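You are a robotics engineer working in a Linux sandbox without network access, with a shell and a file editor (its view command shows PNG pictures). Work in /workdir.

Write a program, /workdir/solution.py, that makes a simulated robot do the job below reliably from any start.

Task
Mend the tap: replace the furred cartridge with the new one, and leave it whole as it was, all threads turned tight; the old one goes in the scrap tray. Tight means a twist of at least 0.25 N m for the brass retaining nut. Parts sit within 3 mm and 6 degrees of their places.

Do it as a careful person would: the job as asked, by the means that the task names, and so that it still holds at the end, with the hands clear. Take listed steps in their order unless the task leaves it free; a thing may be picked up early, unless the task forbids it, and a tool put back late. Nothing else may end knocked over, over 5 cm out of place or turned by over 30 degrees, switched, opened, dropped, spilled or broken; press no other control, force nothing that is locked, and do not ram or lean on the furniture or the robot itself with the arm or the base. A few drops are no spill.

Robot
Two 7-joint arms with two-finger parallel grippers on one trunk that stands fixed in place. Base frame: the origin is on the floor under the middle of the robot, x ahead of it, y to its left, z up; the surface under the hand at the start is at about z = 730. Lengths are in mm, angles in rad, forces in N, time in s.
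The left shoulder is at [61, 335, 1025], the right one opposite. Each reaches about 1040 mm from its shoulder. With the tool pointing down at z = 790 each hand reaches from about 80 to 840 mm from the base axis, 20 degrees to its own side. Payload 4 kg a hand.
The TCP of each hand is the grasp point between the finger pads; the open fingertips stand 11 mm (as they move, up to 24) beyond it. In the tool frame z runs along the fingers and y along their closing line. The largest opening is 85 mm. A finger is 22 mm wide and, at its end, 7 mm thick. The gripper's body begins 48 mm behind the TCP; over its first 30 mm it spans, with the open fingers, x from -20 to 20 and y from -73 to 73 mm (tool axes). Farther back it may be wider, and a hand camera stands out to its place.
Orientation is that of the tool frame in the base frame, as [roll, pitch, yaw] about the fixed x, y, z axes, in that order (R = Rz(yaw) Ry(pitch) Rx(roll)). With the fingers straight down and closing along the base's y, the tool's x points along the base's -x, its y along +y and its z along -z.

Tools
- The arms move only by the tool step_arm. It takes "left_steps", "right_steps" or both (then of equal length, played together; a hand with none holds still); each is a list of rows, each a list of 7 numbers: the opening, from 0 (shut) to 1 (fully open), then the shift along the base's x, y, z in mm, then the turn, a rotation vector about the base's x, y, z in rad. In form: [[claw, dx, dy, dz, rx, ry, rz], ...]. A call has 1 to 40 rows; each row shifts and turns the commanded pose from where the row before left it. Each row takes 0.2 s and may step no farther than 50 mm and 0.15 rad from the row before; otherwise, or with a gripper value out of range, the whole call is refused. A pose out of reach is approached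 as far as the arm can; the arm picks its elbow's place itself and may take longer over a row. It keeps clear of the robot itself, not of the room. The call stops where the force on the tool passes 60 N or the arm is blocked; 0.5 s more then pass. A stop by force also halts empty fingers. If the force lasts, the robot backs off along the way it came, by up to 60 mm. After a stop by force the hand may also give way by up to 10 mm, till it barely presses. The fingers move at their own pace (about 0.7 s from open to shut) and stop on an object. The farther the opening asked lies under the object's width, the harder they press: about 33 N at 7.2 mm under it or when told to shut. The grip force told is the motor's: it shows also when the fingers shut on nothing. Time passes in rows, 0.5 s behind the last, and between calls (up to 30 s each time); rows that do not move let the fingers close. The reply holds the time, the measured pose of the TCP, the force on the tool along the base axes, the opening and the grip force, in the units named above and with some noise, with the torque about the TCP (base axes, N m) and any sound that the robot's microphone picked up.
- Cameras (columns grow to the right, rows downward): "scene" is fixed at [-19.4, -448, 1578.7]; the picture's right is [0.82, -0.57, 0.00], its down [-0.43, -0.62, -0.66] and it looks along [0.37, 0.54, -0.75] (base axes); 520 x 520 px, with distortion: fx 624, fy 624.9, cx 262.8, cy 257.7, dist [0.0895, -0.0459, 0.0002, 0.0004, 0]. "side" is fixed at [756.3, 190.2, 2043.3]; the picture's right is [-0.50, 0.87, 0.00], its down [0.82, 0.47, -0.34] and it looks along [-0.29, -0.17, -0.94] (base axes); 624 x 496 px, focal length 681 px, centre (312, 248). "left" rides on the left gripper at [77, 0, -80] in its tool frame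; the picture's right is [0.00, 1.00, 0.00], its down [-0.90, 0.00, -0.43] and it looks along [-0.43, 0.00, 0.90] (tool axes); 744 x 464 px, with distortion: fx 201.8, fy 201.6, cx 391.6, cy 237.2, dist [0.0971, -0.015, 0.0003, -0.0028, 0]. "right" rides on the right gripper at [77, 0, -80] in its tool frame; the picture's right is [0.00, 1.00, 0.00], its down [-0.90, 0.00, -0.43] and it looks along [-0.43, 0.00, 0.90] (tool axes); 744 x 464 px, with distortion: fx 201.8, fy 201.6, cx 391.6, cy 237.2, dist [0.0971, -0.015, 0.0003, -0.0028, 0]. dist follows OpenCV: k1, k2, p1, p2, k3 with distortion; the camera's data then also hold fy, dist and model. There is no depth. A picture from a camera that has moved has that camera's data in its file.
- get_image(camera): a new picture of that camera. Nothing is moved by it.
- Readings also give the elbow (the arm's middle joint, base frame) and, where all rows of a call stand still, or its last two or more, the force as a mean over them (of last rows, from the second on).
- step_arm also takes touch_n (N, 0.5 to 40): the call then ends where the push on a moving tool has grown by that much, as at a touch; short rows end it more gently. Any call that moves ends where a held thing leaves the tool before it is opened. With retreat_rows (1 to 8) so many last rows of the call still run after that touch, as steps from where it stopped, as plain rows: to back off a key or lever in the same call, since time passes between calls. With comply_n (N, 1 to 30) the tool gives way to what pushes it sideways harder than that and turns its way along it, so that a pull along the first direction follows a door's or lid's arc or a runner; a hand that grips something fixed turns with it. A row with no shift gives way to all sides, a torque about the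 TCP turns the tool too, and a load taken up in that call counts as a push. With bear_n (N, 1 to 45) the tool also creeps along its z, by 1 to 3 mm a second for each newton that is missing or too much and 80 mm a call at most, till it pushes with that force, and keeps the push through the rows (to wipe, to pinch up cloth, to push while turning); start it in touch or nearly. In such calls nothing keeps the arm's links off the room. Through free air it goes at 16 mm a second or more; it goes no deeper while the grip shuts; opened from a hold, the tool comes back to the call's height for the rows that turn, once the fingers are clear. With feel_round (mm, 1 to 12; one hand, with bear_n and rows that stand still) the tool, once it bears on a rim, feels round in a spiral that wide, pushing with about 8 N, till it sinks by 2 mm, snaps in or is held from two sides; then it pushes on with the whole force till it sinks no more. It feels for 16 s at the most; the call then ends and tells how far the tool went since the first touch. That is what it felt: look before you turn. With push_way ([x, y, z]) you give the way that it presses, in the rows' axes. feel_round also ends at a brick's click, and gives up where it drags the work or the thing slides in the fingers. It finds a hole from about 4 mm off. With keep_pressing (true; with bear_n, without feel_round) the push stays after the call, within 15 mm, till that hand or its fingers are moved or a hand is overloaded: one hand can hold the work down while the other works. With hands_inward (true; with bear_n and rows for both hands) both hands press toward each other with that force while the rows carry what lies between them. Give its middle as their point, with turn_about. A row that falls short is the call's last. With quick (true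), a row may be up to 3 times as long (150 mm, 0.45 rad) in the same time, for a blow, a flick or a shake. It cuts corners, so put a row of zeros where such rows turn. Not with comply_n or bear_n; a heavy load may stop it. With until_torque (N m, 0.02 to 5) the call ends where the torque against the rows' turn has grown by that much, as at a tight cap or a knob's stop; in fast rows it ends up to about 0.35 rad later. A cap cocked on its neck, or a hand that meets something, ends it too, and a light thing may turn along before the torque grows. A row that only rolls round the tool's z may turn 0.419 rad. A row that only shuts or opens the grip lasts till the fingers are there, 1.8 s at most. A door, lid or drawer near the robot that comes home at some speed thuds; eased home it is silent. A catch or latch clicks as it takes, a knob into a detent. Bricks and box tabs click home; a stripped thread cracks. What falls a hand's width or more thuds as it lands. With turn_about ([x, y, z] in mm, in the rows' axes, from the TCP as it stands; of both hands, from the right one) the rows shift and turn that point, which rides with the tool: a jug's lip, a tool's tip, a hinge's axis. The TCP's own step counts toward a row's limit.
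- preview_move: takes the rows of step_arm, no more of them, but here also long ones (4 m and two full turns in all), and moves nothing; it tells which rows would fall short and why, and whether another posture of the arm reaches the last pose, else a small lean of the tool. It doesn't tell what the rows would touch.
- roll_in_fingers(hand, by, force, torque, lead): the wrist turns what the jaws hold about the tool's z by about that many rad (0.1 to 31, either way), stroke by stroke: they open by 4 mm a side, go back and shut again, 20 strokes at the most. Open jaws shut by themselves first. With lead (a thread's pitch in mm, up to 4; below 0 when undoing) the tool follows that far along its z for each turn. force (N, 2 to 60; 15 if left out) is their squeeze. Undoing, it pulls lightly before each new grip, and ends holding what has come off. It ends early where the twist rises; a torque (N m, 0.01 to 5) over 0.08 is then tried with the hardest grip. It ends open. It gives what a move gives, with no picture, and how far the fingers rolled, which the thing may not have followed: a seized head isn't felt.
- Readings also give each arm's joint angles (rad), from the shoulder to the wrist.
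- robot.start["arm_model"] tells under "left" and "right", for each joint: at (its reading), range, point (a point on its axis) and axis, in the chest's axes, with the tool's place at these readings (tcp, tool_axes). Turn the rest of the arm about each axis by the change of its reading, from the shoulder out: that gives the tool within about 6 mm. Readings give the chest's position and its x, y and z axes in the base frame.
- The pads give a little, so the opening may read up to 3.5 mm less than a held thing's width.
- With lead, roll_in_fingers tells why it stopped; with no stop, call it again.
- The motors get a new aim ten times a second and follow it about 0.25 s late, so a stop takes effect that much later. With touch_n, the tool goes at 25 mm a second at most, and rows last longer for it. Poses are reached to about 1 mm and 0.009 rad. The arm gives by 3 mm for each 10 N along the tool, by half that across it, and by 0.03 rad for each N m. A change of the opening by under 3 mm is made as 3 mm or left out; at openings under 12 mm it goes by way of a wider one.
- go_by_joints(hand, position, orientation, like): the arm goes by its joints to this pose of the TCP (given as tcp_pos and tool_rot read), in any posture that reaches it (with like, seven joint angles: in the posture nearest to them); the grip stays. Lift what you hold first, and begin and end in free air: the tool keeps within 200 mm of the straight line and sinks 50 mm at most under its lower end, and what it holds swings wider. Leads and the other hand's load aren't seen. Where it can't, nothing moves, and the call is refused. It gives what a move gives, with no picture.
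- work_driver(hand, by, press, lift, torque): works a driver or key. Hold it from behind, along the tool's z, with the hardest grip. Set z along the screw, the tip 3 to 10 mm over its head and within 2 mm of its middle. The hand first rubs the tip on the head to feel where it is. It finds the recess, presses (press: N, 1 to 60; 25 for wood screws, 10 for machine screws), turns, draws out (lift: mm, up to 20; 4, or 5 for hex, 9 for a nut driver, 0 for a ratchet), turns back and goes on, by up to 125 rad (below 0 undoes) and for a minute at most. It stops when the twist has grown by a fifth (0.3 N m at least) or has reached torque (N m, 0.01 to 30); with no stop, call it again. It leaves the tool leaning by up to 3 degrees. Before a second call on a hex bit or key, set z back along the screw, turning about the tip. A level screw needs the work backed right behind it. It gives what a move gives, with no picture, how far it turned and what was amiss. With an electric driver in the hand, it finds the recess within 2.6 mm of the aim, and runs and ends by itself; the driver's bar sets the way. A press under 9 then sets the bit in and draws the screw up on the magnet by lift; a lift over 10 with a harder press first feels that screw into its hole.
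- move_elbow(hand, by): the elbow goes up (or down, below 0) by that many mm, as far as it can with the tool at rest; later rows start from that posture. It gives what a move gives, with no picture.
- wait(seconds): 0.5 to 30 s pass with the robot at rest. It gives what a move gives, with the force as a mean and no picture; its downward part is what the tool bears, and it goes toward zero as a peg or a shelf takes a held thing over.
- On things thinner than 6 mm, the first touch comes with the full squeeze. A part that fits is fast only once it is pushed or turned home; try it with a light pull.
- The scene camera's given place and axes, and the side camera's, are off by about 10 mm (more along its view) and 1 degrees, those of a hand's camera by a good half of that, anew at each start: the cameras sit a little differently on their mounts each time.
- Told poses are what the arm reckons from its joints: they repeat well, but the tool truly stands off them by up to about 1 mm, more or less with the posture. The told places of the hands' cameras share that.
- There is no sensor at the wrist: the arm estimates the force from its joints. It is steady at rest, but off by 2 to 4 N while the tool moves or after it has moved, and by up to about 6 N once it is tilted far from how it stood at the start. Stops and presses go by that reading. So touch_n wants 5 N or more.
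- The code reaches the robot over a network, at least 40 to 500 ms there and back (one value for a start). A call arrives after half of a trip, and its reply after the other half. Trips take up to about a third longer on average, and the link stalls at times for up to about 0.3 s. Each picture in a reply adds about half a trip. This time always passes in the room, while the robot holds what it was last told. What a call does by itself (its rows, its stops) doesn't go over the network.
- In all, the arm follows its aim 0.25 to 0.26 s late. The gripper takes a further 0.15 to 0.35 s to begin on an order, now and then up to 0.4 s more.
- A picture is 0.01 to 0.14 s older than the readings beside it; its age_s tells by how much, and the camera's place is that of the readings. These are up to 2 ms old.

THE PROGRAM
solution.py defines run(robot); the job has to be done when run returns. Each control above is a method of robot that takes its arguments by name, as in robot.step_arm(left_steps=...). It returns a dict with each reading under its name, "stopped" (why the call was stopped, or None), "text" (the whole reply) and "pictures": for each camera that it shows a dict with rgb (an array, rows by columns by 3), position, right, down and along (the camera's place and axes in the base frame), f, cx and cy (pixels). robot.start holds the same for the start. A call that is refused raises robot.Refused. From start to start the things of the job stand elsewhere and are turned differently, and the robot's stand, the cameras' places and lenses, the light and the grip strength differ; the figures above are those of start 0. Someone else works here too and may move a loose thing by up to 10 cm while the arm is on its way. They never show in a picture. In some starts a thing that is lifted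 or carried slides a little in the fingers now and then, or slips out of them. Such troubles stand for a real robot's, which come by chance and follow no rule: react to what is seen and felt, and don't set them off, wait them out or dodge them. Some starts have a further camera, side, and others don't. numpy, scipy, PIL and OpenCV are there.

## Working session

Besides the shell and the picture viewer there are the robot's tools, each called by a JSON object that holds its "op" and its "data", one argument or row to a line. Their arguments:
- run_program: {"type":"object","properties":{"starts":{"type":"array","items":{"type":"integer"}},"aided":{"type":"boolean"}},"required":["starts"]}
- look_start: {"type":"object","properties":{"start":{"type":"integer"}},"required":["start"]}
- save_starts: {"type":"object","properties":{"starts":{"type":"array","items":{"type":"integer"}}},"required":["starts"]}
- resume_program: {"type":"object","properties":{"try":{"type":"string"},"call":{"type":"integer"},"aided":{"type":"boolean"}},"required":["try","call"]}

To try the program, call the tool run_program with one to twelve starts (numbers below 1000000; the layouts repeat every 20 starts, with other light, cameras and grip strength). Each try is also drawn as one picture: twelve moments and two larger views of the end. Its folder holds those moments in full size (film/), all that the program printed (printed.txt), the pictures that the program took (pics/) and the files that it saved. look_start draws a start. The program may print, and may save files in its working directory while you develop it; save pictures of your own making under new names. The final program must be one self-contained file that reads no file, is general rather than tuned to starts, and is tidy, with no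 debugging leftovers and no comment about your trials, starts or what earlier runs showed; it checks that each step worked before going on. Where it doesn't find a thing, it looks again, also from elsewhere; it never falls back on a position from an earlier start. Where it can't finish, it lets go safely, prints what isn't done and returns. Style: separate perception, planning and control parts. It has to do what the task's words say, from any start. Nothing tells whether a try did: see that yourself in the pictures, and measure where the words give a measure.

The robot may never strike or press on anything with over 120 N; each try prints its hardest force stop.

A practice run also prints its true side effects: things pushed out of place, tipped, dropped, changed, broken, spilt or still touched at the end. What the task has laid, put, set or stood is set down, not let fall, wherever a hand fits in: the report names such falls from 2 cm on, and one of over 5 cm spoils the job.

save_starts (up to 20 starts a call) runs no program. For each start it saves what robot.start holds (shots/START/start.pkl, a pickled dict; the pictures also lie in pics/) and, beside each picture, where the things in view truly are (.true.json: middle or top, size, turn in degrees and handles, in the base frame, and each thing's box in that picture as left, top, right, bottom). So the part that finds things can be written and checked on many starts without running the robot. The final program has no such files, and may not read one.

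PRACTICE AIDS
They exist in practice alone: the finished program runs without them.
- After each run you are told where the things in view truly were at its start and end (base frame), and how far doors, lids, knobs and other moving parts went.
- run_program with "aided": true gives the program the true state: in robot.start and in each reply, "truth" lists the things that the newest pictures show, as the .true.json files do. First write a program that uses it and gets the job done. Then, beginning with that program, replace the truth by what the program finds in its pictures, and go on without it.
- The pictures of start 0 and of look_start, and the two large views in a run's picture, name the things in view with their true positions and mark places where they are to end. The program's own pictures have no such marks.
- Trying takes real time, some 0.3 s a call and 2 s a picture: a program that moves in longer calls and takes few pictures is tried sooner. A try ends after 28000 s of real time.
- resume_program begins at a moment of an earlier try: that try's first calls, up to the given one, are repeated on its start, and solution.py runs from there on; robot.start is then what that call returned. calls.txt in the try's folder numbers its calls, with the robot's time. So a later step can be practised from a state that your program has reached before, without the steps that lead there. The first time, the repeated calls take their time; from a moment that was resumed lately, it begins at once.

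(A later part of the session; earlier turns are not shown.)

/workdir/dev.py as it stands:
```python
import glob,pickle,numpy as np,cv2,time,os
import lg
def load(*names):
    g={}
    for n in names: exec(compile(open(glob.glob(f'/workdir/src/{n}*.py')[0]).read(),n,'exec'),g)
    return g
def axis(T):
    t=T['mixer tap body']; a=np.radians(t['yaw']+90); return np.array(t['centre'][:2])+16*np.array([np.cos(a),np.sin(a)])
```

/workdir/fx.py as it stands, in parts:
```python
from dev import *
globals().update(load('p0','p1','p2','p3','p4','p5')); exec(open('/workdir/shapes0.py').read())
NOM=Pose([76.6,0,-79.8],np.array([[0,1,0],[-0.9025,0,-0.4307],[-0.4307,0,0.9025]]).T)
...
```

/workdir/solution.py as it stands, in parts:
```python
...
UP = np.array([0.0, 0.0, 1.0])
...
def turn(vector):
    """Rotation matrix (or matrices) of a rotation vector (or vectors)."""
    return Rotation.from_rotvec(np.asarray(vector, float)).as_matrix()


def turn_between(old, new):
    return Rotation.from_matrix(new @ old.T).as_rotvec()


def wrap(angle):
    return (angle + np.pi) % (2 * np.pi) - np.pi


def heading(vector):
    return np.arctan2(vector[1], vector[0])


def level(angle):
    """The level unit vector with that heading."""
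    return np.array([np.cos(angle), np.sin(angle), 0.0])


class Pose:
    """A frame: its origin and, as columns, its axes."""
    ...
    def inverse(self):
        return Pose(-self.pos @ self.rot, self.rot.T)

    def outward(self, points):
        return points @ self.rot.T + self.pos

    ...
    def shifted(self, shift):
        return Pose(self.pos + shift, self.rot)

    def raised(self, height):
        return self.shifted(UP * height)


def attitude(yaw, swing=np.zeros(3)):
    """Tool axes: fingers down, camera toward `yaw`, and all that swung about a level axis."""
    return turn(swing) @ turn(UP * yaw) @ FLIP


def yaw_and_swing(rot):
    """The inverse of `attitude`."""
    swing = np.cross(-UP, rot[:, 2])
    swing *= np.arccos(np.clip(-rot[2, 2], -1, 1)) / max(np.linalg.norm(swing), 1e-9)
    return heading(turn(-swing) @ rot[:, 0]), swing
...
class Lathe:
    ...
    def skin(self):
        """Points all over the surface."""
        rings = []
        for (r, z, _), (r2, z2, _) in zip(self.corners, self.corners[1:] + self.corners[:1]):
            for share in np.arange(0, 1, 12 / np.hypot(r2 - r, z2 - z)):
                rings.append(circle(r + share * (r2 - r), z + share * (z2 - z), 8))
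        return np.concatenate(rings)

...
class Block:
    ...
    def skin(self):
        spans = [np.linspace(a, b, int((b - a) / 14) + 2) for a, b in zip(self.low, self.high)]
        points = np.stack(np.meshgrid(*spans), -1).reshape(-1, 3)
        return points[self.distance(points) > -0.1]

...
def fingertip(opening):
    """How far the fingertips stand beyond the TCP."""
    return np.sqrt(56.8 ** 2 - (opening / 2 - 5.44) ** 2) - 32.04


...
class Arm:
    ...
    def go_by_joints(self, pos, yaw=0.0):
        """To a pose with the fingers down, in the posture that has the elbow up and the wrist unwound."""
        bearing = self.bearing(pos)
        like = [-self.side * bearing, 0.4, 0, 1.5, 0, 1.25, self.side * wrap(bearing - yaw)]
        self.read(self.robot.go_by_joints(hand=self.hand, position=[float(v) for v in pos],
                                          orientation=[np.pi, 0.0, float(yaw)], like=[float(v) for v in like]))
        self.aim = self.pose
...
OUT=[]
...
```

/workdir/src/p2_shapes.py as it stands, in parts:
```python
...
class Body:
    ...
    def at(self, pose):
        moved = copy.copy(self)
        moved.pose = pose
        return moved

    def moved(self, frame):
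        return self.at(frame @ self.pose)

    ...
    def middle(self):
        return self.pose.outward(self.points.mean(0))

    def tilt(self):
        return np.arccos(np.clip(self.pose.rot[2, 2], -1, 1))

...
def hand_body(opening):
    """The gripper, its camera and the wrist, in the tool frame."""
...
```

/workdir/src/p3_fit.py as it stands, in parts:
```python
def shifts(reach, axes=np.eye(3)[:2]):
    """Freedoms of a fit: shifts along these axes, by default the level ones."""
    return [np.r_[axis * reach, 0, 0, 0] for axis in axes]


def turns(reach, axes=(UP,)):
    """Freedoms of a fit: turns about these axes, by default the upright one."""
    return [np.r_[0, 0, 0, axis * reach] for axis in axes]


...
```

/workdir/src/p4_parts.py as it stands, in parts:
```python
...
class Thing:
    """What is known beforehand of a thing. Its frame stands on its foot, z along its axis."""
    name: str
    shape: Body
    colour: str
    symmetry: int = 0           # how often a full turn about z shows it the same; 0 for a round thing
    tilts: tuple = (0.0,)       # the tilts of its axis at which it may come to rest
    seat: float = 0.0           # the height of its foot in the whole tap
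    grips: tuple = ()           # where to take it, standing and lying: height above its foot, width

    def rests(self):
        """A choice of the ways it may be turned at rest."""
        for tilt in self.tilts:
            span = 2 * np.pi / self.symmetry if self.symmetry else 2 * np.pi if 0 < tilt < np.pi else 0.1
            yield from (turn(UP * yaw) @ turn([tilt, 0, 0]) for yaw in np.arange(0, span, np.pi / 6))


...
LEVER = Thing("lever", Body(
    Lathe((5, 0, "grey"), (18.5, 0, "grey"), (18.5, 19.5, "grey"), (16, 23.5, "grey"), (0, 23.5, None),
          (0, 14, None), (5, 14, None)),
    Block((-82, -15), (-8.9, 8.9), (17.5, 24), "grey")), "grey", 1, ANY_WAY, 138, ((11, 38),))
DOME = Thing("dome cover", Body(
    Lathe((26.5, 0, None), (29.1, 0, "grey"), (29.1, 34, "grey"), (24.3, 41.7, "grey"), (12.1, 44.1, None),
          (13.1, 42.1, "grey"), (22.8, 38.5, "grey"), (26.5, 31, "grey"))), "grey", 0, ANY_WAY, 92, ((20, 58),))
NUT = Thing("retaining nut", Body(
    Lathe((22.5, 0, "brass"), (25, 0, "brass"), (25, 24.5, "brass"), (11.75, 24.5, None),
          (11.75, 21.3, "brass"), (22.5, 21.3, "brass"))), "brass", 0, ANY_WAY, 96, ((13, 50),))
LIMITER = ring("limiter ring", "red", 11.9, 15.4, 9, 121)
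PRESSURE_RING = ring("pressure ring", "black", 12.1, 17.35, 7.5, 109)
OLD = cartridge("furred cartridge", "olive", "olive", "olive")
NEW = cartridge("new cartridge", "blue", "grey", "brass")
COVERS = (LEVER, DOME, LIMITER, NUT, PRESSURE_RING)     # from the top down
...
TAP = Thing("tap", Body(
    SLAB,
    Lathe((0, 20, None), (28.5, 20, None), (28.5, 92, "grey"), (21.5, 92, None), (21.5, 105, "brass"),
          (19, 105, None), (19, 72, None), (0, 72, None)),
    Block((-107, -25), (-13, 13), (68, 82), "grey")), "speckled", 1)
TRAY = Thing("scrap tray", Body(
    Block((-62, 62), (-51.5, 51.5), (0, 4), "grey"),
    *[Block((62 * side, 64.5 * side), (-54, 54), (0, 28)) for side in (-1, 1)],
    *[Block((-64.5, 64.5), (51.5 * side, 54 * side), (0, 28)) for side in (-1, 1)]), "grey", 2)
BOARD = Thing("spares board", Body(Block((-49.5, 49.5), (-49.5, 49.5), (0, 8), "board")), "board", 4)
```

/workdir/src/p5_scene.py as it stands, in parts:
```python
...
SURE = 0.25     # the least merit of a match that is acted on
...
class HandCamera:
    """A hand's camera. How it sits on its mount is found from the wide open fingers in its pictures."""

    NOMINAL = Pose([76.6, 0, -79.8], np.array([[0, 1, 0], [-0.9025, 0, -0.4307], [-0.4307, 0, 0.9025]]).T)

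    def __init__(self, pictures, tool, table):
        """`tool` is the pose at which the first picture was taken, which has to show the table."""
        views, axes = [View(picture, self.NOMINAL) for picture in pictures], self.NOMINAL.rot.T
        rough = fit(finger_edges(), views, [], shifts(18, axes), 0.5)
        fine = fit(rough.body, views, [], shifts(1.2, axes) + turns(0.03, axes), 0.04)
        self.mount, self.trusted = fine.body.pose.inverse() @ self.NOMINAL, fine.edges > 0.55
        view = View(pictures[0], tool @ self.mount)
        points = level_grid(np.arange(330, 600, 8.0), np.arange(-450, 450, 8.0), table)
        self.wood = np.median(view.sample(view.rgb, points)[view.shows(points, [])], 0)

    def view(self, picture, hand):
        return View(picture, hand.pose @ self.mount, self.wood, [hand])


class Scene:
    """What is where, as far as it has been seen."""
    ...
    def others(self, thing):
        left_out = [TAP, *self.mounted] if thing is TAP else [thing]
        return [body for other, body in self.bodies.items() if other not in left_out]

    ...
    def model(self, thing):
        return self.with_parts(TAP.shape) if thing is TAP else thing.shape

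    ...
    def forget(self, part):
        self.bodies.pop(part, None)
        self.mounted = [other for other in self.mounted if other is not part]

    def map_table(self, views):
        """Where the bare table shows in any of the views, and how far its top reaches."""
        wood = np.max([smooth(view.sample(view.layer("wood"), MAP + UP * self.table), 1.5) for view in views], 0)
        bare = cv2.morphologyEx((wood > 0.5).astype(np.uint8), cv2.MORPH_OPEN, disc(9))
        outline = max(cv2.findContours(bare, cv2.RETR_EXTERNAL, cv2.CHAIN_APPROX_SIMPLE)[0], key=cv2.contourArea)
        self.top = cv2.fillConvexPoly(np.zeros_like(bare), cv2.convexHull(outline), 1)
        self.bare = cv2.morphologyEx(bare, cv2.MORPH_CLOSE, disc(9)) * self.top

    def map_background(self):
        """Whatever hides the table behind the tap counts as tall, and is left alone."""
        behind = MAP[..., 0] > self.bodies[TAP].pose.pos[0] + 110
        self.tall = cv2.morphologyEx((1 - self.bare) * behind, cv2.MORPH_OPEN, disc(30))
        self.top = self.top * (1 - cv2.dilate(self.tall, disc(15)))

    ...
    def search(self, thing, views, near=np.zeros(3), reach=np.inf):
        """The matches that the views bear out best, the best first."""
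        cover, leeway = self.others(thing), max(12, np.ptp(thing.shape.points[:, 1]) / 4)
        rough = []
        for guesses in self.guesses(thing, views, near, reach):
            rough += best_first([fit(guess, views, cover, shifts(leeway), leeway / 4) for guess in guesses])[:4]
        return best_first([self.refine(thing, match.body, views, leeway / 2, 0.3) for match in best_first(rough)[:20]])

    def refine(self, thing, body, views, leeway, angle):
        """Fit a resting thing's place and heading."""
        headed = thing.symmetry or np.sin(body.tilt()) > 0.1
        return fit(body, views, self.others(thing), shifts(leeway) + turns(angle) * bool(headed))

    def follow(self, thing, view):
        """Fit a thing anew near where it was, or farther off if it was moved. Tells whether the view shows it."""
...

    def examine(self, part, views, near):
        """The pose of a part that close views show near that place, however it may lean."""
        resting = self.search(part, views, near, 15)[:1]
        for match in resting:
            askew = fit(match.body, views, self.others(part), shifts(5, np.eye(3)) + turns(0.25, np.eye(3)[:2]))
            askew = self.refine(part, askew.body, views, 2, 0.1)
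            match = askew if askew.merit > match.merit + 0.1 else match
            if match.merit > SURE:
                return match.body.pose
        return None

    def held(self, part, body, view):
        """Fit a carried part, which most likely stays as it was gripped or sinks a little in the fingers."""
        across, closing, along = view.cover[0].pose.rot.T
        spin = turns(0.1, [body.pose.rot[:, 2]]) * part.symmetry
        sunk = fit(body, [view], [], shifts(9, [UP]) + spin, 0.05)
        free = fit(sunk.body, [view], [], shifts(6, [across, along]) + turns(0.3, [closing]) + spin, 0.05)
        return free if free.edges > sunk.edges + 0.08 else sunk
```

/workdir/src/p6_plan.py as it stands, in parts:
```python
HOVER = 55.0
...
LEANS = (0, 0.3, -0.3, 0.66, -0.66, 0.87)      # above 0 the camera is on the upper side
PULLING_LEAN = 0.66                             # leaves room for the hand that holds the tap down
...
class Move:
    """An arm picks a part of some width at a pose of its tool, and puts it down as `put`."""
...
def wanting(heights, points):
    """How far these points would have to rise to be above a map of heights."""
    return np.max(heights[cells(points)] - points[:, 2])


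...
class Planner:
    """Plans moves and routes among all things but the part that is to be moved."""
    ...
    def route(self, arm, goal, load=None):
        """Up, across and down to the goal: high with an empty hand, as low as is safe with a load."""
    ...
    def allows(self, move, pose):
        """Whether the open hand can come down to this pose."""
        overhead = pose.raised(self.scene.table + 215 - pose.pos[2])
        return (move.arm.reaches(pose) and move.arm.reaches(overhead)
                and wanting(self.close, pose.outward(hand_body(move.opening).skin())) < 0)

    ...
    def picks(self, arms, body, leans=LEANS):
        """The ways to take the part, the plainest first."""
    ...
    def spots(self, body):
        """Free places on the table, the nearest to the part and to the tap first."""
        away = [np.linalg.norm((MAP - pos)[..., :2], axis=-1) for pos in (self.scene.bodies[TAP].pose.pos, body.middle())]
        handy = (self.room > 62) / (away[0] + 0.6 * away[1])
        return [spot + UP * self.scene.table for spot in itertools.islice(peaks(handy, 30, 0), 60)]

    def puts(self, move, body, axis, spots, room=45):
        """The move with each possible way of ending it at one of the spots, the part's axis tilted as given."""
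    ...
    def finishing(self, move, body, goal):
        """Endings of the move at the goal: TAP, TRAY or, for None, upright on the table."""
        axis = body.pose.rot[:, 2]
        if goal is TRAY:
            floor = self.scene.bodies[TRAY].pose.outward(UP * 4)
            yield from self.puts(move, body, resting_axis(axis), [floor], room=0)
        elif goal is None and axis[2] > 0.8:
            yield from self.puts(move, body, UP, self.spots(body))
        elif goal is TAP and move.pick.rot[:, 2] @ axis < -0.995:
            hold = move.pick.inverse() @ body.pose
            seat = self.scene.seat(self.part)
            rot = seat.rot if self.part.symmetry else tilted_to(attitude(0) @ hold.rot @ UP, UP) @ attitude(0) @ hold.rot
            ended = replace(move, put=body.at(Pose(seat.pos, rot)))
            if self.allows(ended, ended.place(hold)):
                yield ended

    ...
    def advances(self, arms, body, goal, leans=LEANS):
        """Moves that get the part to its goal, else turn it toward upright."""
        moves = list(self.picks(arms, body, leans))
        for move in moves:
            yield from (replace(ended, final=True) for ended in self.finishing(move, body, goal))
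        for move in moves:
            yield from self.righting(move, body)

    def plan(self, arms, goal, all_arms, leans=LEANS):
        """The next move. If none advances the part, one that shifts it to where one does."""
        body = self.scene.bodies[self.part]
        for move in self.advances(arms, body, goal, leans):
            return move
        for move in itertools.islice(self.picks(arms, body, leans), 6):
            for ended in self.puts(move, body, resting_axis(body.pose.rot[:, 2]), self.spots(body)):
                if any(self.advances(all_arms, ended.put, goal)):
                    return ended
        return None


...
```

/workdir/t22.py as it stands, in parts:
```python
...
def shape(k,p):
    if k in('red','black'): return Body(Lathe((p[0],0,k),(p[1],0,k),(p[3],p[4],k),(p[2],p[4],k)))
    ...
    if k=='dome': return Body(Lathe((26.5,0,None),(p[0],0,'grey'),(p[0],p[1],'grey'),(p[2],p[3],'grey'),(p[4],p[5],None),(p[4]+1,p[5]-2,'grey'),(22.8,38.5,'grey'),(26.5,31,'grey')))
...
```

```bash
cd /workdir; cat > src/p7_arm.py <<'E'
class Setback(Exception):
    """A step did not go as planned."""


class Arm:
    """One arm: its reach, its readings and its elementary moves."""

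    UPPER, FORE, WRIST = 421.0, 314.0, 310.0

    def __init__(self, robot, hand):
        self.robot, self.hand = robot, hand
        self.side = 1 if hand == "left" else -1
        self.shoulder = np.array([60, 335 * self.side, 1025.0])
        self.home = Pose([480, 335 * self.side, 1080], attitude(0))
        self.claw = OPEN
        self.read(robot.start)
        self.aim = self.pose

    def read(self, reply):
        self.pose = Pose(reply[self.hand + "_tcp_pos"],
                         Rotation.from_euler("xyz", reply[self.hand + "_tool_rot"]).as_matrix())
        self.opening = reply[self.hand + "_opening"]
        self.support = reply[self.hand + "_ft_force"][2]
        self.twist = reply[self.hand + "_wrist_torque"][2]
        self.stopped, self.heard = reply.get("stopped"), str(reply.get("heard"))

    def bearing(self, pos):
        return heading(pos - self.shoulder)

    def wound(self, pose):
        """How far the hand is turned from pointing its camera away from the shoulder."""
        return wrap(yaw_and_swing(pose.rot)[0] - self.bearing(pose.pos))

    def reaches(self, pose):
        """Whether the pose leaves elbow and wrist well inside their ranges."""
        way = pose.pos - self.WRIST * pose.rot[:, 2] - self.shoulder
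        span = np.linalg.norm(way)
        if not 290 < span < 705:
            return False
        droop = np.arccos((span ** 2 + self.FORE ** 2 - self.UPPER ** 2) / (2 * span * self.FORE))
        forearm = turn(level(heading(way) + np.pi / 2) * droop) @ way / span
        return forearm @ pose.rot[:, 2] > np.cos(1.9) and abs(self.wound(pose)) < 2.3

    def sweep(self, start, end, pace=45.0, rate=0.14):
        """Poses in steps of at most `pace` mm and `rate` rad from start to end, without winding the wrist up."""
        (yaw, swing), (yaw2, swing2) = [(self.bearing(pose.pos) + self.wound(pose), yaw_and_swing(pose.rot)[1])
                                        for pose in (start, end)]
        angle = abs(yaw2 - yaw) + np.linalg.norm(swing2 - swing)
        count = int(max(np.linalg.norm(end.pos - start.pos) / pace, angle / rate)) + 1
        return [Pose(start.pos + share * (end.pos - start.pos),
                     attitude(yaw + share * (yaw2 - yaw), swing + share * (swing2 - swing)))
                for share in np.arange(1, count + 1) / count]

    def path(self, poses, *steps):
        return [pose for start, end in zip([self.aim, *poses], poses) for pose in self.sweep(start, end, *steps)]

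    def rows(self, poses):
        return {self.hand + "_steps": [
            [self.claw / OPEN, *map(float, new.pos - old.pos), *map(float, turn_between(old.rot, new.rot))]
            for old, new in zip([self.aim, *poses], poses)]}

    def can_pass(self, poses):
        """Asks the robot whether the arm can go through these poses."""
        return "fall short" not in self.robot.preview_move(**self.rows(self.path(poses, 400, 0.5)))["text"]

    def step(self, poses, **limits):
        """Play these poses as rows. Tells whether they were played to the end."""
        for first in range(0, len(poses), 40):
            batch = poses[first:first + 40]
            self.read(self.robot.step_arm(**self.rows(batch), **limits))
            miss = self.pose.pos - batch[-1].pos
            arrived = not self.stopped and np.linalg.norm(miss) < 2
            self.aim = Pose(batch[-1].pos + 0.4 * miss, self.pose.rot) if arrived else self.pose
            if self.stopped:
                return False
        return True

    def move(self, *poses, pace=45.0, **limits):
        return self.step(self.path(poses, pace), **limits)

    def travel(self, *poses, **limits):
        """Move through free air."""
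        if not self.move(*poses, **limits) or np.linalg.norm(self.pose.pos - poses[-1].pos) > 8:
            raise Setback(f"the {self.hand} hand did not arrive ({self.stopped})")

    def rise(self, height, **limits):
        return self.move(self.aim.raised(height), **limits)

    def feel(self, pose, force=7):
        """Go slowly toward a pose. Tells whether something was touched on the way."""
        return not self.move(pose, pace=3.5, touch_n=force)

    def centre(self, pose):
        """Come within a fraction of a millimetre of standing over that pose."""
        for _ in range(3):
            if np.linalg.norm((self.pose.pos - pose.pos)[:2]) > 0.4:
                self.move(Pose([*pose.pos[:2], self.aim.pos[2]], pose.rot))

    def roll(self, angle, rise=0.0, **limits):
        """Turn about the tool's z, anticlockwise as seen from above."""
        count = int(abs(angle) / 0.4) + 1
        return self.step([Pose(self.aim.pos + UP * rise * share, self.aim.rot @ turn(-UP * angle * share))
                          for share in np.arange(1, count + 1) / count], **limits)

    def grip(self, opening):
        self.claw = min(opening, OPEN)
        self.step([self.aim])

    def holds(self, width):
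        return self.claw == 0 and -5 < self.opening - width < 3

    def go_home(self):
        """By the joints, into the posture that has the elbow up and the wrist unwound."""
        self.read(self.robot.go_by_joints(hand=self.hand, position=self.home.pos.tolist(),
                                          orientation=[np.pi, 0.0, 0.0], like=[0.0, 0.4, 0.0, 1.5, 0.0, 1.25, 0.0]))
        self.aim = self.pose

    def is_home(self):
        return np.linalg.norm(self.pose.pos - self.home.pos) < 10
E
cat > src/p8_job.py <<'E'
class Lost(Exception):
    """The job cannot go on."""


class Job:
    """Takes the tap apart and puts it together again, checking each step."""

    PITCH, STROKE = 1.5, 4.2        # the nut's thread in mm, and the turn of one stroke in rad

    def __init__(self, robot):
        self.robot, self.scene = robot, Scene()
        self.arms = [Arm(robot, "right"), Arm(robot, "left")]
        self.cameras = {}
        self.carrier = self.load = None     # the arm that carries a part, and that part in its tool frame
        self.last_seen = None

    # Getting about

    def travel(self, arm, goal, planner=None):
        planner = planner or Planner(self.scene)
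        arm.travel(*planner.route(arm, goal, self.load if arm is self.carrier else None))

    def send_home(self, arm):
        if not arm.is_home():
            self.travel(arm, arm.home)
            arm.go_home()

    def other(self, arm):
        return self.arms[arm is self.arms[0]]

    # Looking

    def picture(self, arm):
        return self.robot.get_image(camera=arm.hand)["pictures"][arm.hand]

    def look(self, arm, picture=None):
        return self.cameras[arm].view(picture or self.picture(arm), hand_body(arm.opening).at(arm.pose))

    def look_at(self, point, height, lean=0.0):
        """A view by the nearer hand from above that point, or from as near to there as it can get."""
        arm = min(self.arms, key=lambda arm: np.linalg.norm(point - arm.shoulder))
        self.send_home(self.other(arm))
        arm.claw, planner = OPEN, Planner(self.scene)
        self.travel(arm, planner.vantage(arm, Pose(point + UP * height, attitude(0, [0, -lean, 0]))), planner)
        return self.look(arm)

    def survey(self):
        """Calibrate the hands' cameras, map the table and find what stands on it."""
        views = []
        for arm in self.arms:
            arm.go_home()
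        for arm in self.arms:
            shots = []
            for pose in (arm.home, Pose([520, 190 * arm.side, 1090], attitude(0, [0, -0.45, 0]))):
                arm.travel(pose)
                shots.append((self.picture(arm), hand_body(OPEN).at(arm.pose)))
            arm.travel(arm.home)
            self.cameras[arm] = HandCamera([picture for picture, _ in shots], shots[0][1].pose, self.scene.table)
            views += [self.cameras[arm].view(*shot) for shot in shots]
        self.scene.map_table(views)
        for thing in (TAP, TRAY, BOARD, NEW):
            if not self.scene.spot(thing, views) and thing is not BOARD:
                self.find(thing, np.array([480, 0, self.scene.table]))
            if thing is TAP:
                self.scene.map_background()

    def find(self, thing, near):
        """Look for a thing from above that place, then from elsewhere, till close views confirm it."""
        places = [near[:2], (480, 60), (480, -300), (480, 300), (330, -60), (600, -200), (600, 200), near[:2] - (60, 0)]
        for place in places:
            view = self.look_at(np.array([*place, self.scene.table]), 250, 0.3)
            for body in self.scene.suspects(thing, view):
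                views = [self.look_at(body.middle() + [0, aside, 0], 110) for aside in (-35, 35)]
                if self.scene.examine(thing, views, body.middle()):
                    return
        raise Lost(f"the {thing.name} is not to be found")

    def sight(self, arm, thing):
        """Check on a thing from where the hand is."""
        view = self.look(arm)
        if not self.scene.follow(TAP if thing in self.scene.mounted else thing, view):
            raise Setback(f"the {thing.name} is not where it was")
        return view

    def sight_load(self, part, view):
        """Check that the part is still in the fingers, and how."""
        arm = self.carrier
        match = self.scene.held(part, self.load.moved(arm.pose), view)
        if match.merit < SURE:
            raise Setback(f"the {part.name} is not in the fingers as it was")
        self.load = match.body.moved(arm.pose.inverse())

    # Taking

    def choose(self, part, goal, arms):
        fast = self.scene.is_fast(part)
        leans = LEANS if not fast else [0] if part is NUT else [PULLING_LEAN]
        planner = Planner(self.scene, part)
        for move in itertools.islice(planner.plans(arms, goal, self.arms, leans), 25):
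            if move.arm.can_pass(planner.stations(move)):
                return move, planner
        raise Setback(f"there is no way to move the {part.name}")

    def approach(self, part, goal):
        """Bring a hand over the part, and make sure of the part's place from there. Gives the move to be made."""
        move, planner = self.choose(part, goal, self.arms)
        arm = move.arm
        self.send_home(self.other(arm))
        if self.scene.is_fast(part) and part is not NUT:
            self.send_home(arm)
            self.steady(self.other(arm))
        for _ in range(3):
            arm.claw = min(move.opening, OPEN)
            self.travel(arm, move.pick.raised(HOVER), planner)
            self.sight(arm, part)
            move, planner = self.choose(part, goal, [arm])
            off = arm.pose.inverse() @ move.pick.raised(HOVER)
            if np.linalg.norm(off.pos) < 20 and np.trace(off.rot) > 2.9:
                return move, planner
        raise Setback(f"the {part.name} does not stay put")

    def take(self, part, move):
        """Grip the part, free it if it is fast, and lift it clear."""
        arm, body, fast = move.arm, self.scene.bodies[part], self.scene.is_fast(part)
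        arm.claw = min(move.opening, OPEN)
        arm.travel(move.pick.raised(HOVER - 5))
        arm.travel(move.pick.raised(8), pace=5, touch_n=10)
        arm.travel(move.pick, pace=4, touch_n=10)
        arm.centre(move.pick)
        arm.grip(0)
        if not arm.holds(move.width):
            raise Setback(f"the fingers shut to {arm.opening} mm on the {part.name}")
        load = self.scene.refine(part, body, [self.look(arm)], 3, 0.1).body.moved(arm.pose.inverse())
        if fast:
            self.unscrew(move) if part is NUT else self.pull(arm, part)
        self.scene.forget(part)
        self.carrier, self.load = arm, load
        arm.travel(arm.aim.raised(self.scene.way_out(load.moved(arm.pose))), pace=5, touch_n=14)
        self.release_tap(self.other(arm))

    def steady(self, arm):
        """Hold the tap's slab down with the shut fingertips, from the arm's own side."""
        arm.claw, rot = 0, attitude(0, [-0.55 * arm.side, 0, 0])

        def post():
            return Pose(self.scene.bodies[TAP].pose.outward(np.array([-46, 48 * arm.side, 26])) - rot[:, 2] * fingertip(0), rot)

        self.travel(arm, post().raised(160))
        self.sight(arm, TAP)
        arm.travel(post().raised(160), post().raised(40), post().raised(12))
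        if not arm.feel(post().raised(-12), 6):
            raise Setback("the slab was not felt")
        for _ in range(6):
            if arm.support < 14:
                arm.rise(-1.5)

    def release_tap(self, arm):
        """Draw back the hand that held the tap down."""
        for _ in range(2):
            if arm.pose.pos[2] < self.scene.table + 80 and arm.claw == 0:
                arm.move(arm.aim.raised(15), arm.aim.raised(15).shifted(-200 * arm.aim.rot[:, 2]))
        self.send_home(arm)

    def pull(self, arm, part):
        start = arm.pose.pos[2]
        while arm.holds(part.grips[0][1]) and arm.support > -48 and not arm.stopped:
            arm.rise(2)
            if "pop" in arm.heard or arm.pose.pos[2] - start > 15:
                return
        raise Setback(f"the {part.name} does not come off")

    def regrip(self, move, wound):
        """Let go of the nut, turn the hand till it is wound so far, and grip again."""
        arm = move.arm
        arm.grip(move.opening)
        arm.roll(wound - arm.wound(arm.aim))
        arm.centre(Pose(self.scene.seat(NUT).pos, arm.aim.rot))
        arm.grip(0)

    def unscrew(self, move):
        arm = move.arm
        for _ in range(9):
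            self.regrip(move, -self.STROKE / 2)
            arm.roll(self.STROKE, self.PITCH * self.STROKE / (2 * np.pi))
            height, support = arm.pose.pos[2], arm.support
            arm.rise(4)
            if arm.pose.pos[2] - height > 2.5 and support - arm.support < 5:
                return
            arm.rise(-4)
        raise Setback("the nut does not come off")

    # Putting down

    def set_down(self, part, move, planner, goal):
        arm = move.arm
        for _ in range(3):
            self.travel(arm, move.place(self.load.pose).raised(25), planner)
            view = self.look(arm)
            self.sight_load(part, view)
            if goal is not TRAY:
                break
            before = self.scene.bodies[TRAY].pose.pos
            if not self.scene.follow(TRAY, view):
                self.scene.forget(TRAY)
                raise Setback("the scrap tray is not where it was")
            shift = self.scene.bodies[TRAY].pose.pos - before
            move, planner = replace(move, put=move.put.moved(Pose(shift))), Planner(self.scene, part)
            if np.linalg.norm(shift) < 12:
                break
        place = move.place(self.load.pose)
        arm.travel(place.raised(12))
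        if not arm.feel(place.raised(-8)) or abs(arm.pose.pos[2] - place.pos[2]) > 5 or not arm.holds(move.width):
            raise Setback(f"the {part.name} did not come to rest where it should")
        self.scene.note(part, move.put.pose)
        self.open_hand(arm, move.opening)

    def open_hand(self, arm, opening):
        arm.grip(opening)
        self.carrier = self.load = None
        arm.travel(arm.aim.raised(HOVER), pace=20)

    def insert(self, part, move, planner):
        """Line the part up with the tap as both show in one picture, and lower it till it rests."""
        arm = move.arm
        entry = self.scene.way_out(move.put)
        for _ in range(4):
            before = move.put.pose.pos
            self.travel(arm, move.place(self.load.pose).shifted([-35, 0, entry + 3]), planner)
            self.sight_load(part, self.sight(arm, TAP))
            seat, planner = self.scene.seat(part), Planner(self.scene, part)
            move = replace(move, put=move.put.at(seat if part.symmetry else Pose(seat.pos, move.put.pose.rot)))
            if np.linalg.norm(seat.pos - before) > 10:
                continue
            place = move.place(self.load.pose)
            arm.travel(place.raised(entry))
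            for height in np.linspace(entry - 10, -5, int(entry / 14) + 2):
                arm.centre(place)
                if arm.feel(place.raised(height)):
                    break
            if abs(arm.pose.pos[2] - place.pos[2] - part.proud) < 2.5 and arm.holds(move.width):
                return move
            arm.travel(place.raised(entry), pace=5, touch_n=14)
        raise Setback(f"the {part.name} does not go onto the tap")

    def screw(self, move):
        """Run the nut down its thread, then twist it tight."""
        arm = move.arm
        for _ in range(8):
            self.regrip(move, self.STROKE / 2)
            arm.rise(-1)
            if not arm.roll(-self.STROKE, -self.PITCH * self.STROKE / (2 * np.pi), until_torque=0.45):
                break
            arm.rise(1)
        for _ in range(4):
            self.regrip(move, 0)
            slack = arm.twist
            for _ in range(10):
                if arm.twist - slack < 0.42:
                    arm.roll(-0.03)
            taut = arm.twist
            arm.grip(move.opening)
            if taut - arm.twist > 0.35:
                return
        raise Setback("the nut does not get tight")

    def press(self, arm, part):
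        """Press a part home with the fingertips, which are set to clear the spindle."""
        arm.grip(28 if part is DOME else 10)
        top = self.scene.seat(part).pos + UP * (part.shape.points[:, 2].max() + fingertip(arm.claw))
        arm.travel(Pose(top + UP * 10, arm.aim.rot))
        if not arm.feel(arm.aim.raised(-16), 6):
            raise Setback(f"the {part.name} was not felt")
        for _ in range(12):
            if "snap" not in arm.heard and arm.support < 46:
                arm.rise(-3)
        clear = Pose(top + UP * 35, arm.aim.rot)
        if not arm.move(clear, pace=12):
            arm.travel(clear)

    def mount(self, part, move, planner):
        move = self.insert(part, move, planner)
        arm = move.arm
        self.carrier = self.load = None
        if part is NUT:
            self.screw(move)
        self.open_hand(arm, move.opening)
        if part in (DOME, LEVER):
            self.press(arm, part)
        self.scene.mounted.append(part)
        self.scene.note(TAP, self.scene.bodies[TAP].pose)
        if part is NUT:
            self.send_home(arm)
        self.travel(arm, Pose(self.scene.bodies[TAP].pose.pos + UP * 200, attitude(0)))
        if not self.scene.is_seated(part, self.sight(arm, TAP)):
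            raise Setback(f"the {part.name} does not sit in its place")

    # The job as a whole

    def let_go(self, part):
        """Put down what is carried, open the hands and raise them."""
        arm = self.carrier
        if arm:
            arm.grip(0)
            self.last_seen = arm.pose.pos
        if arm and arm.opening > 10:
            planner, body = Planner(self.scene, part), self.load.moved(arm.pose)
            for move in itertools.islice(planner.puts(Move(arm, arm.opening, arm.pose), body, resting_axis(body), planner.spots(body)), 1):
                arm.move(*planner.route(arm, move.place(self.load.pose).raised(25), self.load))
            arm.feel(arm.aim.raised(self.scene.table - arm.aim.pos[2]))
            self.last_seen = arm.pose.pos
        self.carrier = self.load = None
        for arm in self.arms:
            if arm.pose.pos[2] < self.scene.table + 250 and (arm.claw or arm.opening > 10):
                arm.grip(max(arm.claw, arm.opening + 15))
                arm.rise(HOVER, pace=20)
        for arm in self.arms:
            self.release_tap(arm)

    def bring(self, part, goal):
        """Get a part to its goal (TAP, TRAY, or None for the table), however often it has to be taken anew."""
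        for _ in range(12):
            try:
                for thing in (part, TRAY):
                    if thing not in self.scene.bodies:
                        self.find(thing, self.last_seen)
                self.last_seen = self.scene.bodies[part].middle()
                move, planner = self.approach(part, goal)
                self.take(part, move)
                if move.final and goal is TAP:
                    self.mount(part, move, planner)
                else:
                    self.set_down(part, move, planner, goal if move.final else None)
                if move.final and goal is TRAY:
                    self.sight(move.arm, part)
                if move.final:
                    return
            except (Setback, self.robot.Refused) as setback:
                print(f"Trying again: {setback}")
                self.let_go(part)
                self.scene.forget(part)
        raise Lost(f"the {part.name} could not be brought to its place")


def run(robot):
    job = Job(robot)
    steps = ([(part, None, "take off") for part in COVERS] + [(OLD, TRAY, "scrap")]
             + [(part, TAP, "fit") for part in (NEW, *reversed(COVERS))])
    try:
        job.survey()
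        while steps:
            job.bring(*steps[0][:2])
            steps.pop(0)
        for arm in job.arms:
            job.send_home(arm)
        print("The tap is mended.")
    except (Lost, Setback, robot.Refused) as trouble:
        print(f"Stopped: {trouble}. Not done: " + ", ".join(f"{verb} the {part.name}" for part, _, verb in steps))
E
python - <<'E'
s=open('/workdir/src/p6_plan.py').read()
i=s.index('    def plan(self')
s=s[:i]+'''    def plans(self, arms, goal, all_arms, leans):
        """Moves for `arms`, the best first. If none advances the part, it is shifted to where one does."""
        body = self.scene.bodies[self.part]
        yield from self.advances(arms, body, goal, leans)
        for move in itertools.islice(self.picks(arms, body, leans), 6):
            for ended in self.puts(move, body, resting_axis(body), self.spots(body)):
                if any(self.advances(all_arms, ended.put, goal)):
                    yield ended

    def stations(self, move):
        """The main poses that the tool goes through in a move."""
        place = move.place(move.pick.inverse() @ self.scene.bodies[self.part].pose)
        return [self.overhead(move.pick), move.pick, move.pick.raised(HOVER), place.raised(HOVER), place,
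                self.overhead(place)]

    def overhead(self, pose):
        return pose.raised(self.scene.table + 215 - pose.pos[2])

    def vantage(self, arm, pose):
        """The pose itself if the hand can be there; else the first such pose above it or toward home."""
        for share in np.linspace(0, 1, 30):
            trial = pose.shifted(share * (arm.home.pos - pose.pos) * [1, 1, 0])
            trial = trial.raised(max(0, wanting(self.wide + 25, trial.outward(hand_body(OPEN).skin()))))
            if arm.reaches(trial) and arm.reaches(self.overhead(trial)):
                return trial
        return arm.home


def resting_axis(body):
    """The body's axis once it has settled on a level surface."""
    axis = body.pose.rot[:, 2]
    return UP * np.sign(axis[2]) if abs(axis[2]) > 0.8 else level(heading(axis))
'''
s=s.replace("resting_axis(axis), [floor]","resting_axis(body), [floor]")
s=s.replace('''        overhead = pose.raised(self.scene.table + 215 - pose.pos[2])
        return (move.arm.reaches(pose) and move.arm.reaches(overhead)''','''        return (move.arm.reaches(pose) and move.arm.reaches(self.overhead(pose))''')
open('/workdir/src/p6_plan.py','w').write(s)

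s=open('/workdir/src/p4_parts.py').read()
s=s.replace('''    grips: tuple = ()           # where to take it, standing and lying: height above its foot, width
''','''    grips: tuple = ()           # where to take it, standing and lying: height above its foot, width
    proud: float = 0.0          # how far it stands above its seat until it is pressed or screwed home
''').replace("138, ((11, 38),))","138, ((11, 38),), 1.5)").replace("92, ((20, 58),))","92, ((20, 58),), 1.7)").replace("96, ((13, 50),))","96, ((13, 50),), 4.6)")
open('/workdir/src/p4_parts.py','w').write(s)

s=open('/workdir/src/p5_scene.py').read()
i=s.index('    def examine'); j=s.index('    def held')
s=s[:i]+'''    def spot(self, thing, views):
        """Note the thing where the views show it best. Tells whether they show it."""
        matches = [match for match in self.search(thing, views) if match.merit > SURE * 0.7]
        if matches:
            self.note(thing, matches[0].body.pose)
        return bool(matches)

    def suspects(self, thing, view):
        """A few bodies at different places that deserve a closer look."""
        bodies = []
        for match in self.search(thing, [view]):
            if match.merit > SURE * 0.8 and all(np.linalg.norm(match.body.middle() - body.middle()) > 30 for body in bodies):
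                bodies.append(match.body)
        return bodies[:3]

    def examine(self, thing, views, near):
        """Note the thing if close views show it near that place, however it may lean. Tells whether they do."""
        for match in self.search(thing, views, near, 15)[:1]:
            askew = fit(match.body, views, self.others(thing), shifts(5, np.eye(3)) + turns(0.25, np.eye(3)[:2]))
            askew = self.refine(thing, askew.body, views, 2, 0.1)
            match = askew if askew.merit > match.merit + 0.1 else match
            if match.merit > SURE * 1.4:
                self.note(thing, match.body.pose)
                return True
        return False

    def is_seated(self, part, view):
        """Whether the view shows the part at the height and heading of its seat."""
        seat = self.seat(part)
        freedoms = shifts(9, [UP]) + turns(0.2) * part.symmetry
        match = fit(part.shape.at(seat), [view], self.others(part), freedoms)
        off = seat.inverse() @ match.body.pose
        return match.merit > SURE and abs(off.pos[2]) < 2.8 and abs(heading(off.rot[:, 0])) < 0.07

    def is_fast(self, part):
        """Whether the part sits where it may be snapped or screwed on."""
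        return part.proud > 0 and np.linalg.norm(self.bodies[part].pose.pos - self.seat(part).pos) < 7

    def way_out(self, body):
        """How far a part has to rise to be clear of the tap, or of what else it rests on."""
        tap = self.model(TAP).at(self.bodies[TAP].pose)
        on_tap = np.linalg.norm((body.pose.pos - tap.pose.pos)[:2]) < 20
        return 15 + on_tap * max(0, tap.skin()[:, 2].max() - body.skin()[:, 2].min())

'''+s[j:]
open('/workdir/src/p5_scene.py','w').write(s)
E
cat > spy.py <<'E'
import pickle,time,traceback,sys
LOG=[]; T={}; OUT=[]
TN={LEVER:'chrome tap lever',DOME:'chrome dome cover',LIMITER:'red limiter ring',NUT:'brass retaining nut',PRESSURE_RING:'black pressure ring',OLD:'furred cartridge',NEW:'new cartridge',TAP:'mixer tap body',TRAY:'scrap tray',BOARD:'spares board'}
def P(*a): OUT.append(' '.join(str(x) for x in a))
def where():
    f=sys._getframe(2); n=[]
    while f:
        if f.f_code.co_qualname.startswith('Job.') and '<' not in f.f_code.co_qualname: n.append(f.f_code.co_name)
        f=f.f_back
    return '/'.join(n[::-1][1:] or n)
class Spy:
    def __init__(s,robot): s.r=robot; s.start=robot.start; s.Refused=robot.Refused; s.last=robot.start; s.n=0; s.note(robot.start,'start')
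    def note(s,r,tag):
        for t in r.get('truth') or []:
            if 'centre' in t: T[t['name']]=t
        LOG.append((tag,{k:v for k,v in r.items() if k!='text'}))
    def __getattr__(s,n):
        def f(**kw):
            s.n+=1; tag=where(); HOOK(s,n,kw,tag)
            r=dict(getattr(s.r,n)(**kw))
            if n=='get_image': r['reading']={k:v for k,v in s.last.items() if k!='pictures'}; s.note(r,'pic '+tag); P('  #%d pic%d'%(s.n,sum(t.startswith('pic') for t,_ in LOG)-1),tag)
            elif n=='preview_move':
                if 'fall short' in r['text']: P('  #%d preview'%s.n,r['text'][:200])
            else:
                s.last=r; s.note(r,tag); h=kw.get('hand') or ('left' if 'left_steps' in kw else 'right')
                P('  #%d t%.0f'%(s.n,r['time_s']),tag,h[0],r[h+'_tcp_pos'],'F',r[h+'_ft_force'],'Tz',r[h+'_wrist_torque'][2],'op',r[h+'_opening'],(r['stopped'] or '')[28:70],r.get('heard') or '','REACH' if 'out of reach' in r['text'] else '')
            return r
        return f
def HOOK(s,n,kw,tag): pass
def terr(thing,body):
    t=T.get(TN[thing]); p=thing.shape.points
    return '' if not t else 'err %s tilt %.0f/%s'%(np.round(body.pose.outward((p.min(0)+p.max(0))/2)-t['centre'],1),np.degrees(body.tilt()),t['tilt'])
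def wrapm(cls,name,after):
    old=getattr(cls,name)
    def new(self,*a,**k):
        t=time.process_time(); r=old(self,*a,**k); after(self,r,time.process_time()-t,*a); return r
    setattr(cls,name,new)
LAST=[None]
_fit=fit
def fit(*a,**k): m=_fit(*a,**k); LAST.append(m); del LAST[:-3]; return m
ms=lambda m:'e%.2f c%.2f'%(m.edges,m.colours)
wrapm(Scene,'follow',lambda s,r,t,th,v:P('* follow',th.name,r,ms(LAST[-2]) if th is TAP else '',ms(LAST[-1]),terr(th,s.bodies[th]),'%.0fs'%t))
wrapm(Scene,'search',lambda s,r,t,th,*a:P('* search',th.name,[ms(m)+' '+str(np.round(m.body.middle())) for m in r[:1]],terr(th,r[0].body) if r else '','%.0fs'%t))
wrapm(Scene,'examine',lambda s,r,t,th,*a:P('* examine',th.name,r,LAST[-1] and ms(LAST[-1]),terr(th,s.bodies[th]) if r else ''))
wrapm(Scene,'held',lambda s,r,t,th,b,v:P('* held',th.name,ms(LAST[-2]),ms(LAST[-1]),'moved',np.round(r.body.middle()-b.middle(),1),'%.1fdeg'%np.degrees(np.linalg.norm(turn_between(b.pose.rot,r.body.pose.rot))),terr(th,r.body)))
wrapm(Scene,'is_seated',lambda s,r,t,th,v:P('* seated',th.name,r,ms(LAST[-1]),np.round(LAST[-1].body.pose.pos-s.seat(th).pos,1),T.get(TN[th],{}).get('foot_top_z')))
wrapm(Job,'choose',lambda s,r,t,th,*a:P('* plan',th.name,r[0].arm.hand,np.round(r[0].pick.pos),np.round(np.r_[yaw_and_swing(r[0].pick.rot)][:3],2),'->',np.round(r[0].put.pose.pos),'%.0f'%np.degrees(r[0].put.tilt()),r[0].final,'%.1fs'%t))
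_print=print
def print(*a): P('!!',*a); _print(*[str(x)[:160] for x in a])
_run=run
def run(robot):
    try: _run(Spy(robot))
    except Exception: P(traceback.format_exc()); _print(traceback.format_exc()[-300:])
    P('cpu',time.process_time())
    pickle.dump(LOG,open('log.pkl','wb')); open('out.txt','w').write('\n'.join(OUT))
E
cat > mk.sh <<'E'
#!/bin/bash
cd /workdir
{ for f in src/p*.py; do cat $f; echo; echo; done; for f in "$@"; do cat $f; done; } | python -c "import sys;print(sys.stdin.read().rstrip())" > solution.py
python -c "import solution"
E
chmod +x mk.sh; sed -i "s/load('p0','p1','p2','p3','p4','p5')/load('p0','p1','p2','p3','p4','p5','p6','p7','p8')/" fx.py; ./mk.sh spy.py; wc -l solution.py
```

```text
1394 solution.py
```

{"op": "run_program", "data": {
  "starts": [29,20],
  "aided": true
}}

```text
start 29: the program ran to its end; ended at 833 s after 524 calls; force stops 0; side effects: none; picture: runs/021_start29/film.png
truly, at the start (base frame, mm): new cartridge middle [373.0, 126.0, 769.0], turned -105.0 degrees; chrome dome cover middle [531.0, -120.0, 845.0], turned -90.0 degrees; chrome tap lever middle [500.0, -120.0, 881.0], turned -90.0 degrees; scrap tray top [549.0, -430.0, 734.0], turned -100.0 degrees; spares board middle [513.0, 153.0, 734.0], turned -68.0 degrees; mixer tap leaflet middle [778.0, -19.0, 863.0], turned -93.0 degrees; mixer tap body middle [515.0, -120.0, 783.0], turned -90.0 degrees
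truly, at the end (base frame, mm): new cartridge middle [532.0, -121.0, 841.0], turned -137.0 degrees; red limiter ring middle [531.0, -121.0, 855.0], turned -89.0 degrees; chrome dome cover middle [532.0, -121.0, 845.0], turned 60.0 degrees; chrome tap lever middle [501.0, -120.0, 881.0], turned -91.0 degrees; furred cartridge middle [552.0, -429.0, 773.0], turned -90.0 degrees; scrap tray top [549.0, -430.0, 734.0], turned -100.0 degrees; scrap tray middle [549.0, -430.0, 744.0], turned -100.0 degrees; mixer tap body middle [516.0, -121.0, 783.0], turned -91.0 degrees; spares board middle [513.0, 153.0, 734.0], turned -68.0 degrees
Trying again: the new cartridge does not go onto the tap
The tap is mended.

start 20: the program ran to its end; ended at 728 s after 628 calls; force stops 0; side effects: none; picture: runs/021_start20/film.png
truly, at the start (base frame, mm): new cartridge middle [309.0, 232.0, 747.0], turned 56.0 degrees; chrome dome cover middle [431.0, -20.0, 845.0], turned -90.0 degrees; chrome tap lever middle [400.0, -20.0, 881.0], turned -90.0 degrees; scrap tray top [407.0, -274.0, 734.0], turned -119.0 degrees; scrap tray middle [407.0, -274.0, 744.0], turned -119.0 degrees; mixer tap body middle [415.0, -20.0, 783.0], turned -90.0 degrees; mixer tap leaflet middle [694.0, 91.0, 863.0], turned -95.0 degrees; spares board middle [427.0, 207.0, 734.0], turned -126.0 degrees
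truly, at the end (base frame, mm): new cartridge middle [309.0, 232.0, 747.0], turned 56.0 degrees; black pressure ring middle [357.0, 116.0, 734.0], turned -149.0 degrees; red limiter ring middle [467.0, -159.0, 734.0], turned -90.0 degrees; brass retaining nut middle [577.0, -201.0, 742.0], turned -125.0 degrees; chrome dome cover middle [263.0, 51.0, 752.0], turned -94.0 degrees; chrome tap lever middle [304.0, -124.0, 743.0], turned 30.0 degrees; furred cartridge middle [411.0, -274.0, 773.0], turned -89.0 degrees; scrap tray top [407.0, -274.0, 734.0], turned -119.0 degrees; scrap tray middle [407.0, -274.0, 744.0], turned -119.0 degrees; spares board middle [427.0, 207.0, 734.0], turned -126.0 degrees; mixer tap leaflet middle [694.0, 91.0, 863.0], turned -95.0 degrees
Trying again: the lever did not come to rest where it should
Trying again: there is no way to move the new cartridge
Trying again: there is no way to move the new cartridge
Trying again: there is no way to move the new cartridge
Trying again: there is no way to move the new cartridge
Trying again: there is no way to move the new cartridge
Trying again: there is no way to move the new cartridge
Trying again: there is no way to move the new cartridge
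Trying again: there is no way to move the new cartridge
Trying again: there is no way to move the new cartridge
Trying again: there is no way to move the new cartridge
Trying again: there is no way to move the new cartridge
Trying again: there is no way to move the new cartridge
Stopped: the new cartridge could not be brought to its place. Not done: fit the new cartridge, fit the pressure ring, fit the retaining nut, fit the limiter rin
```

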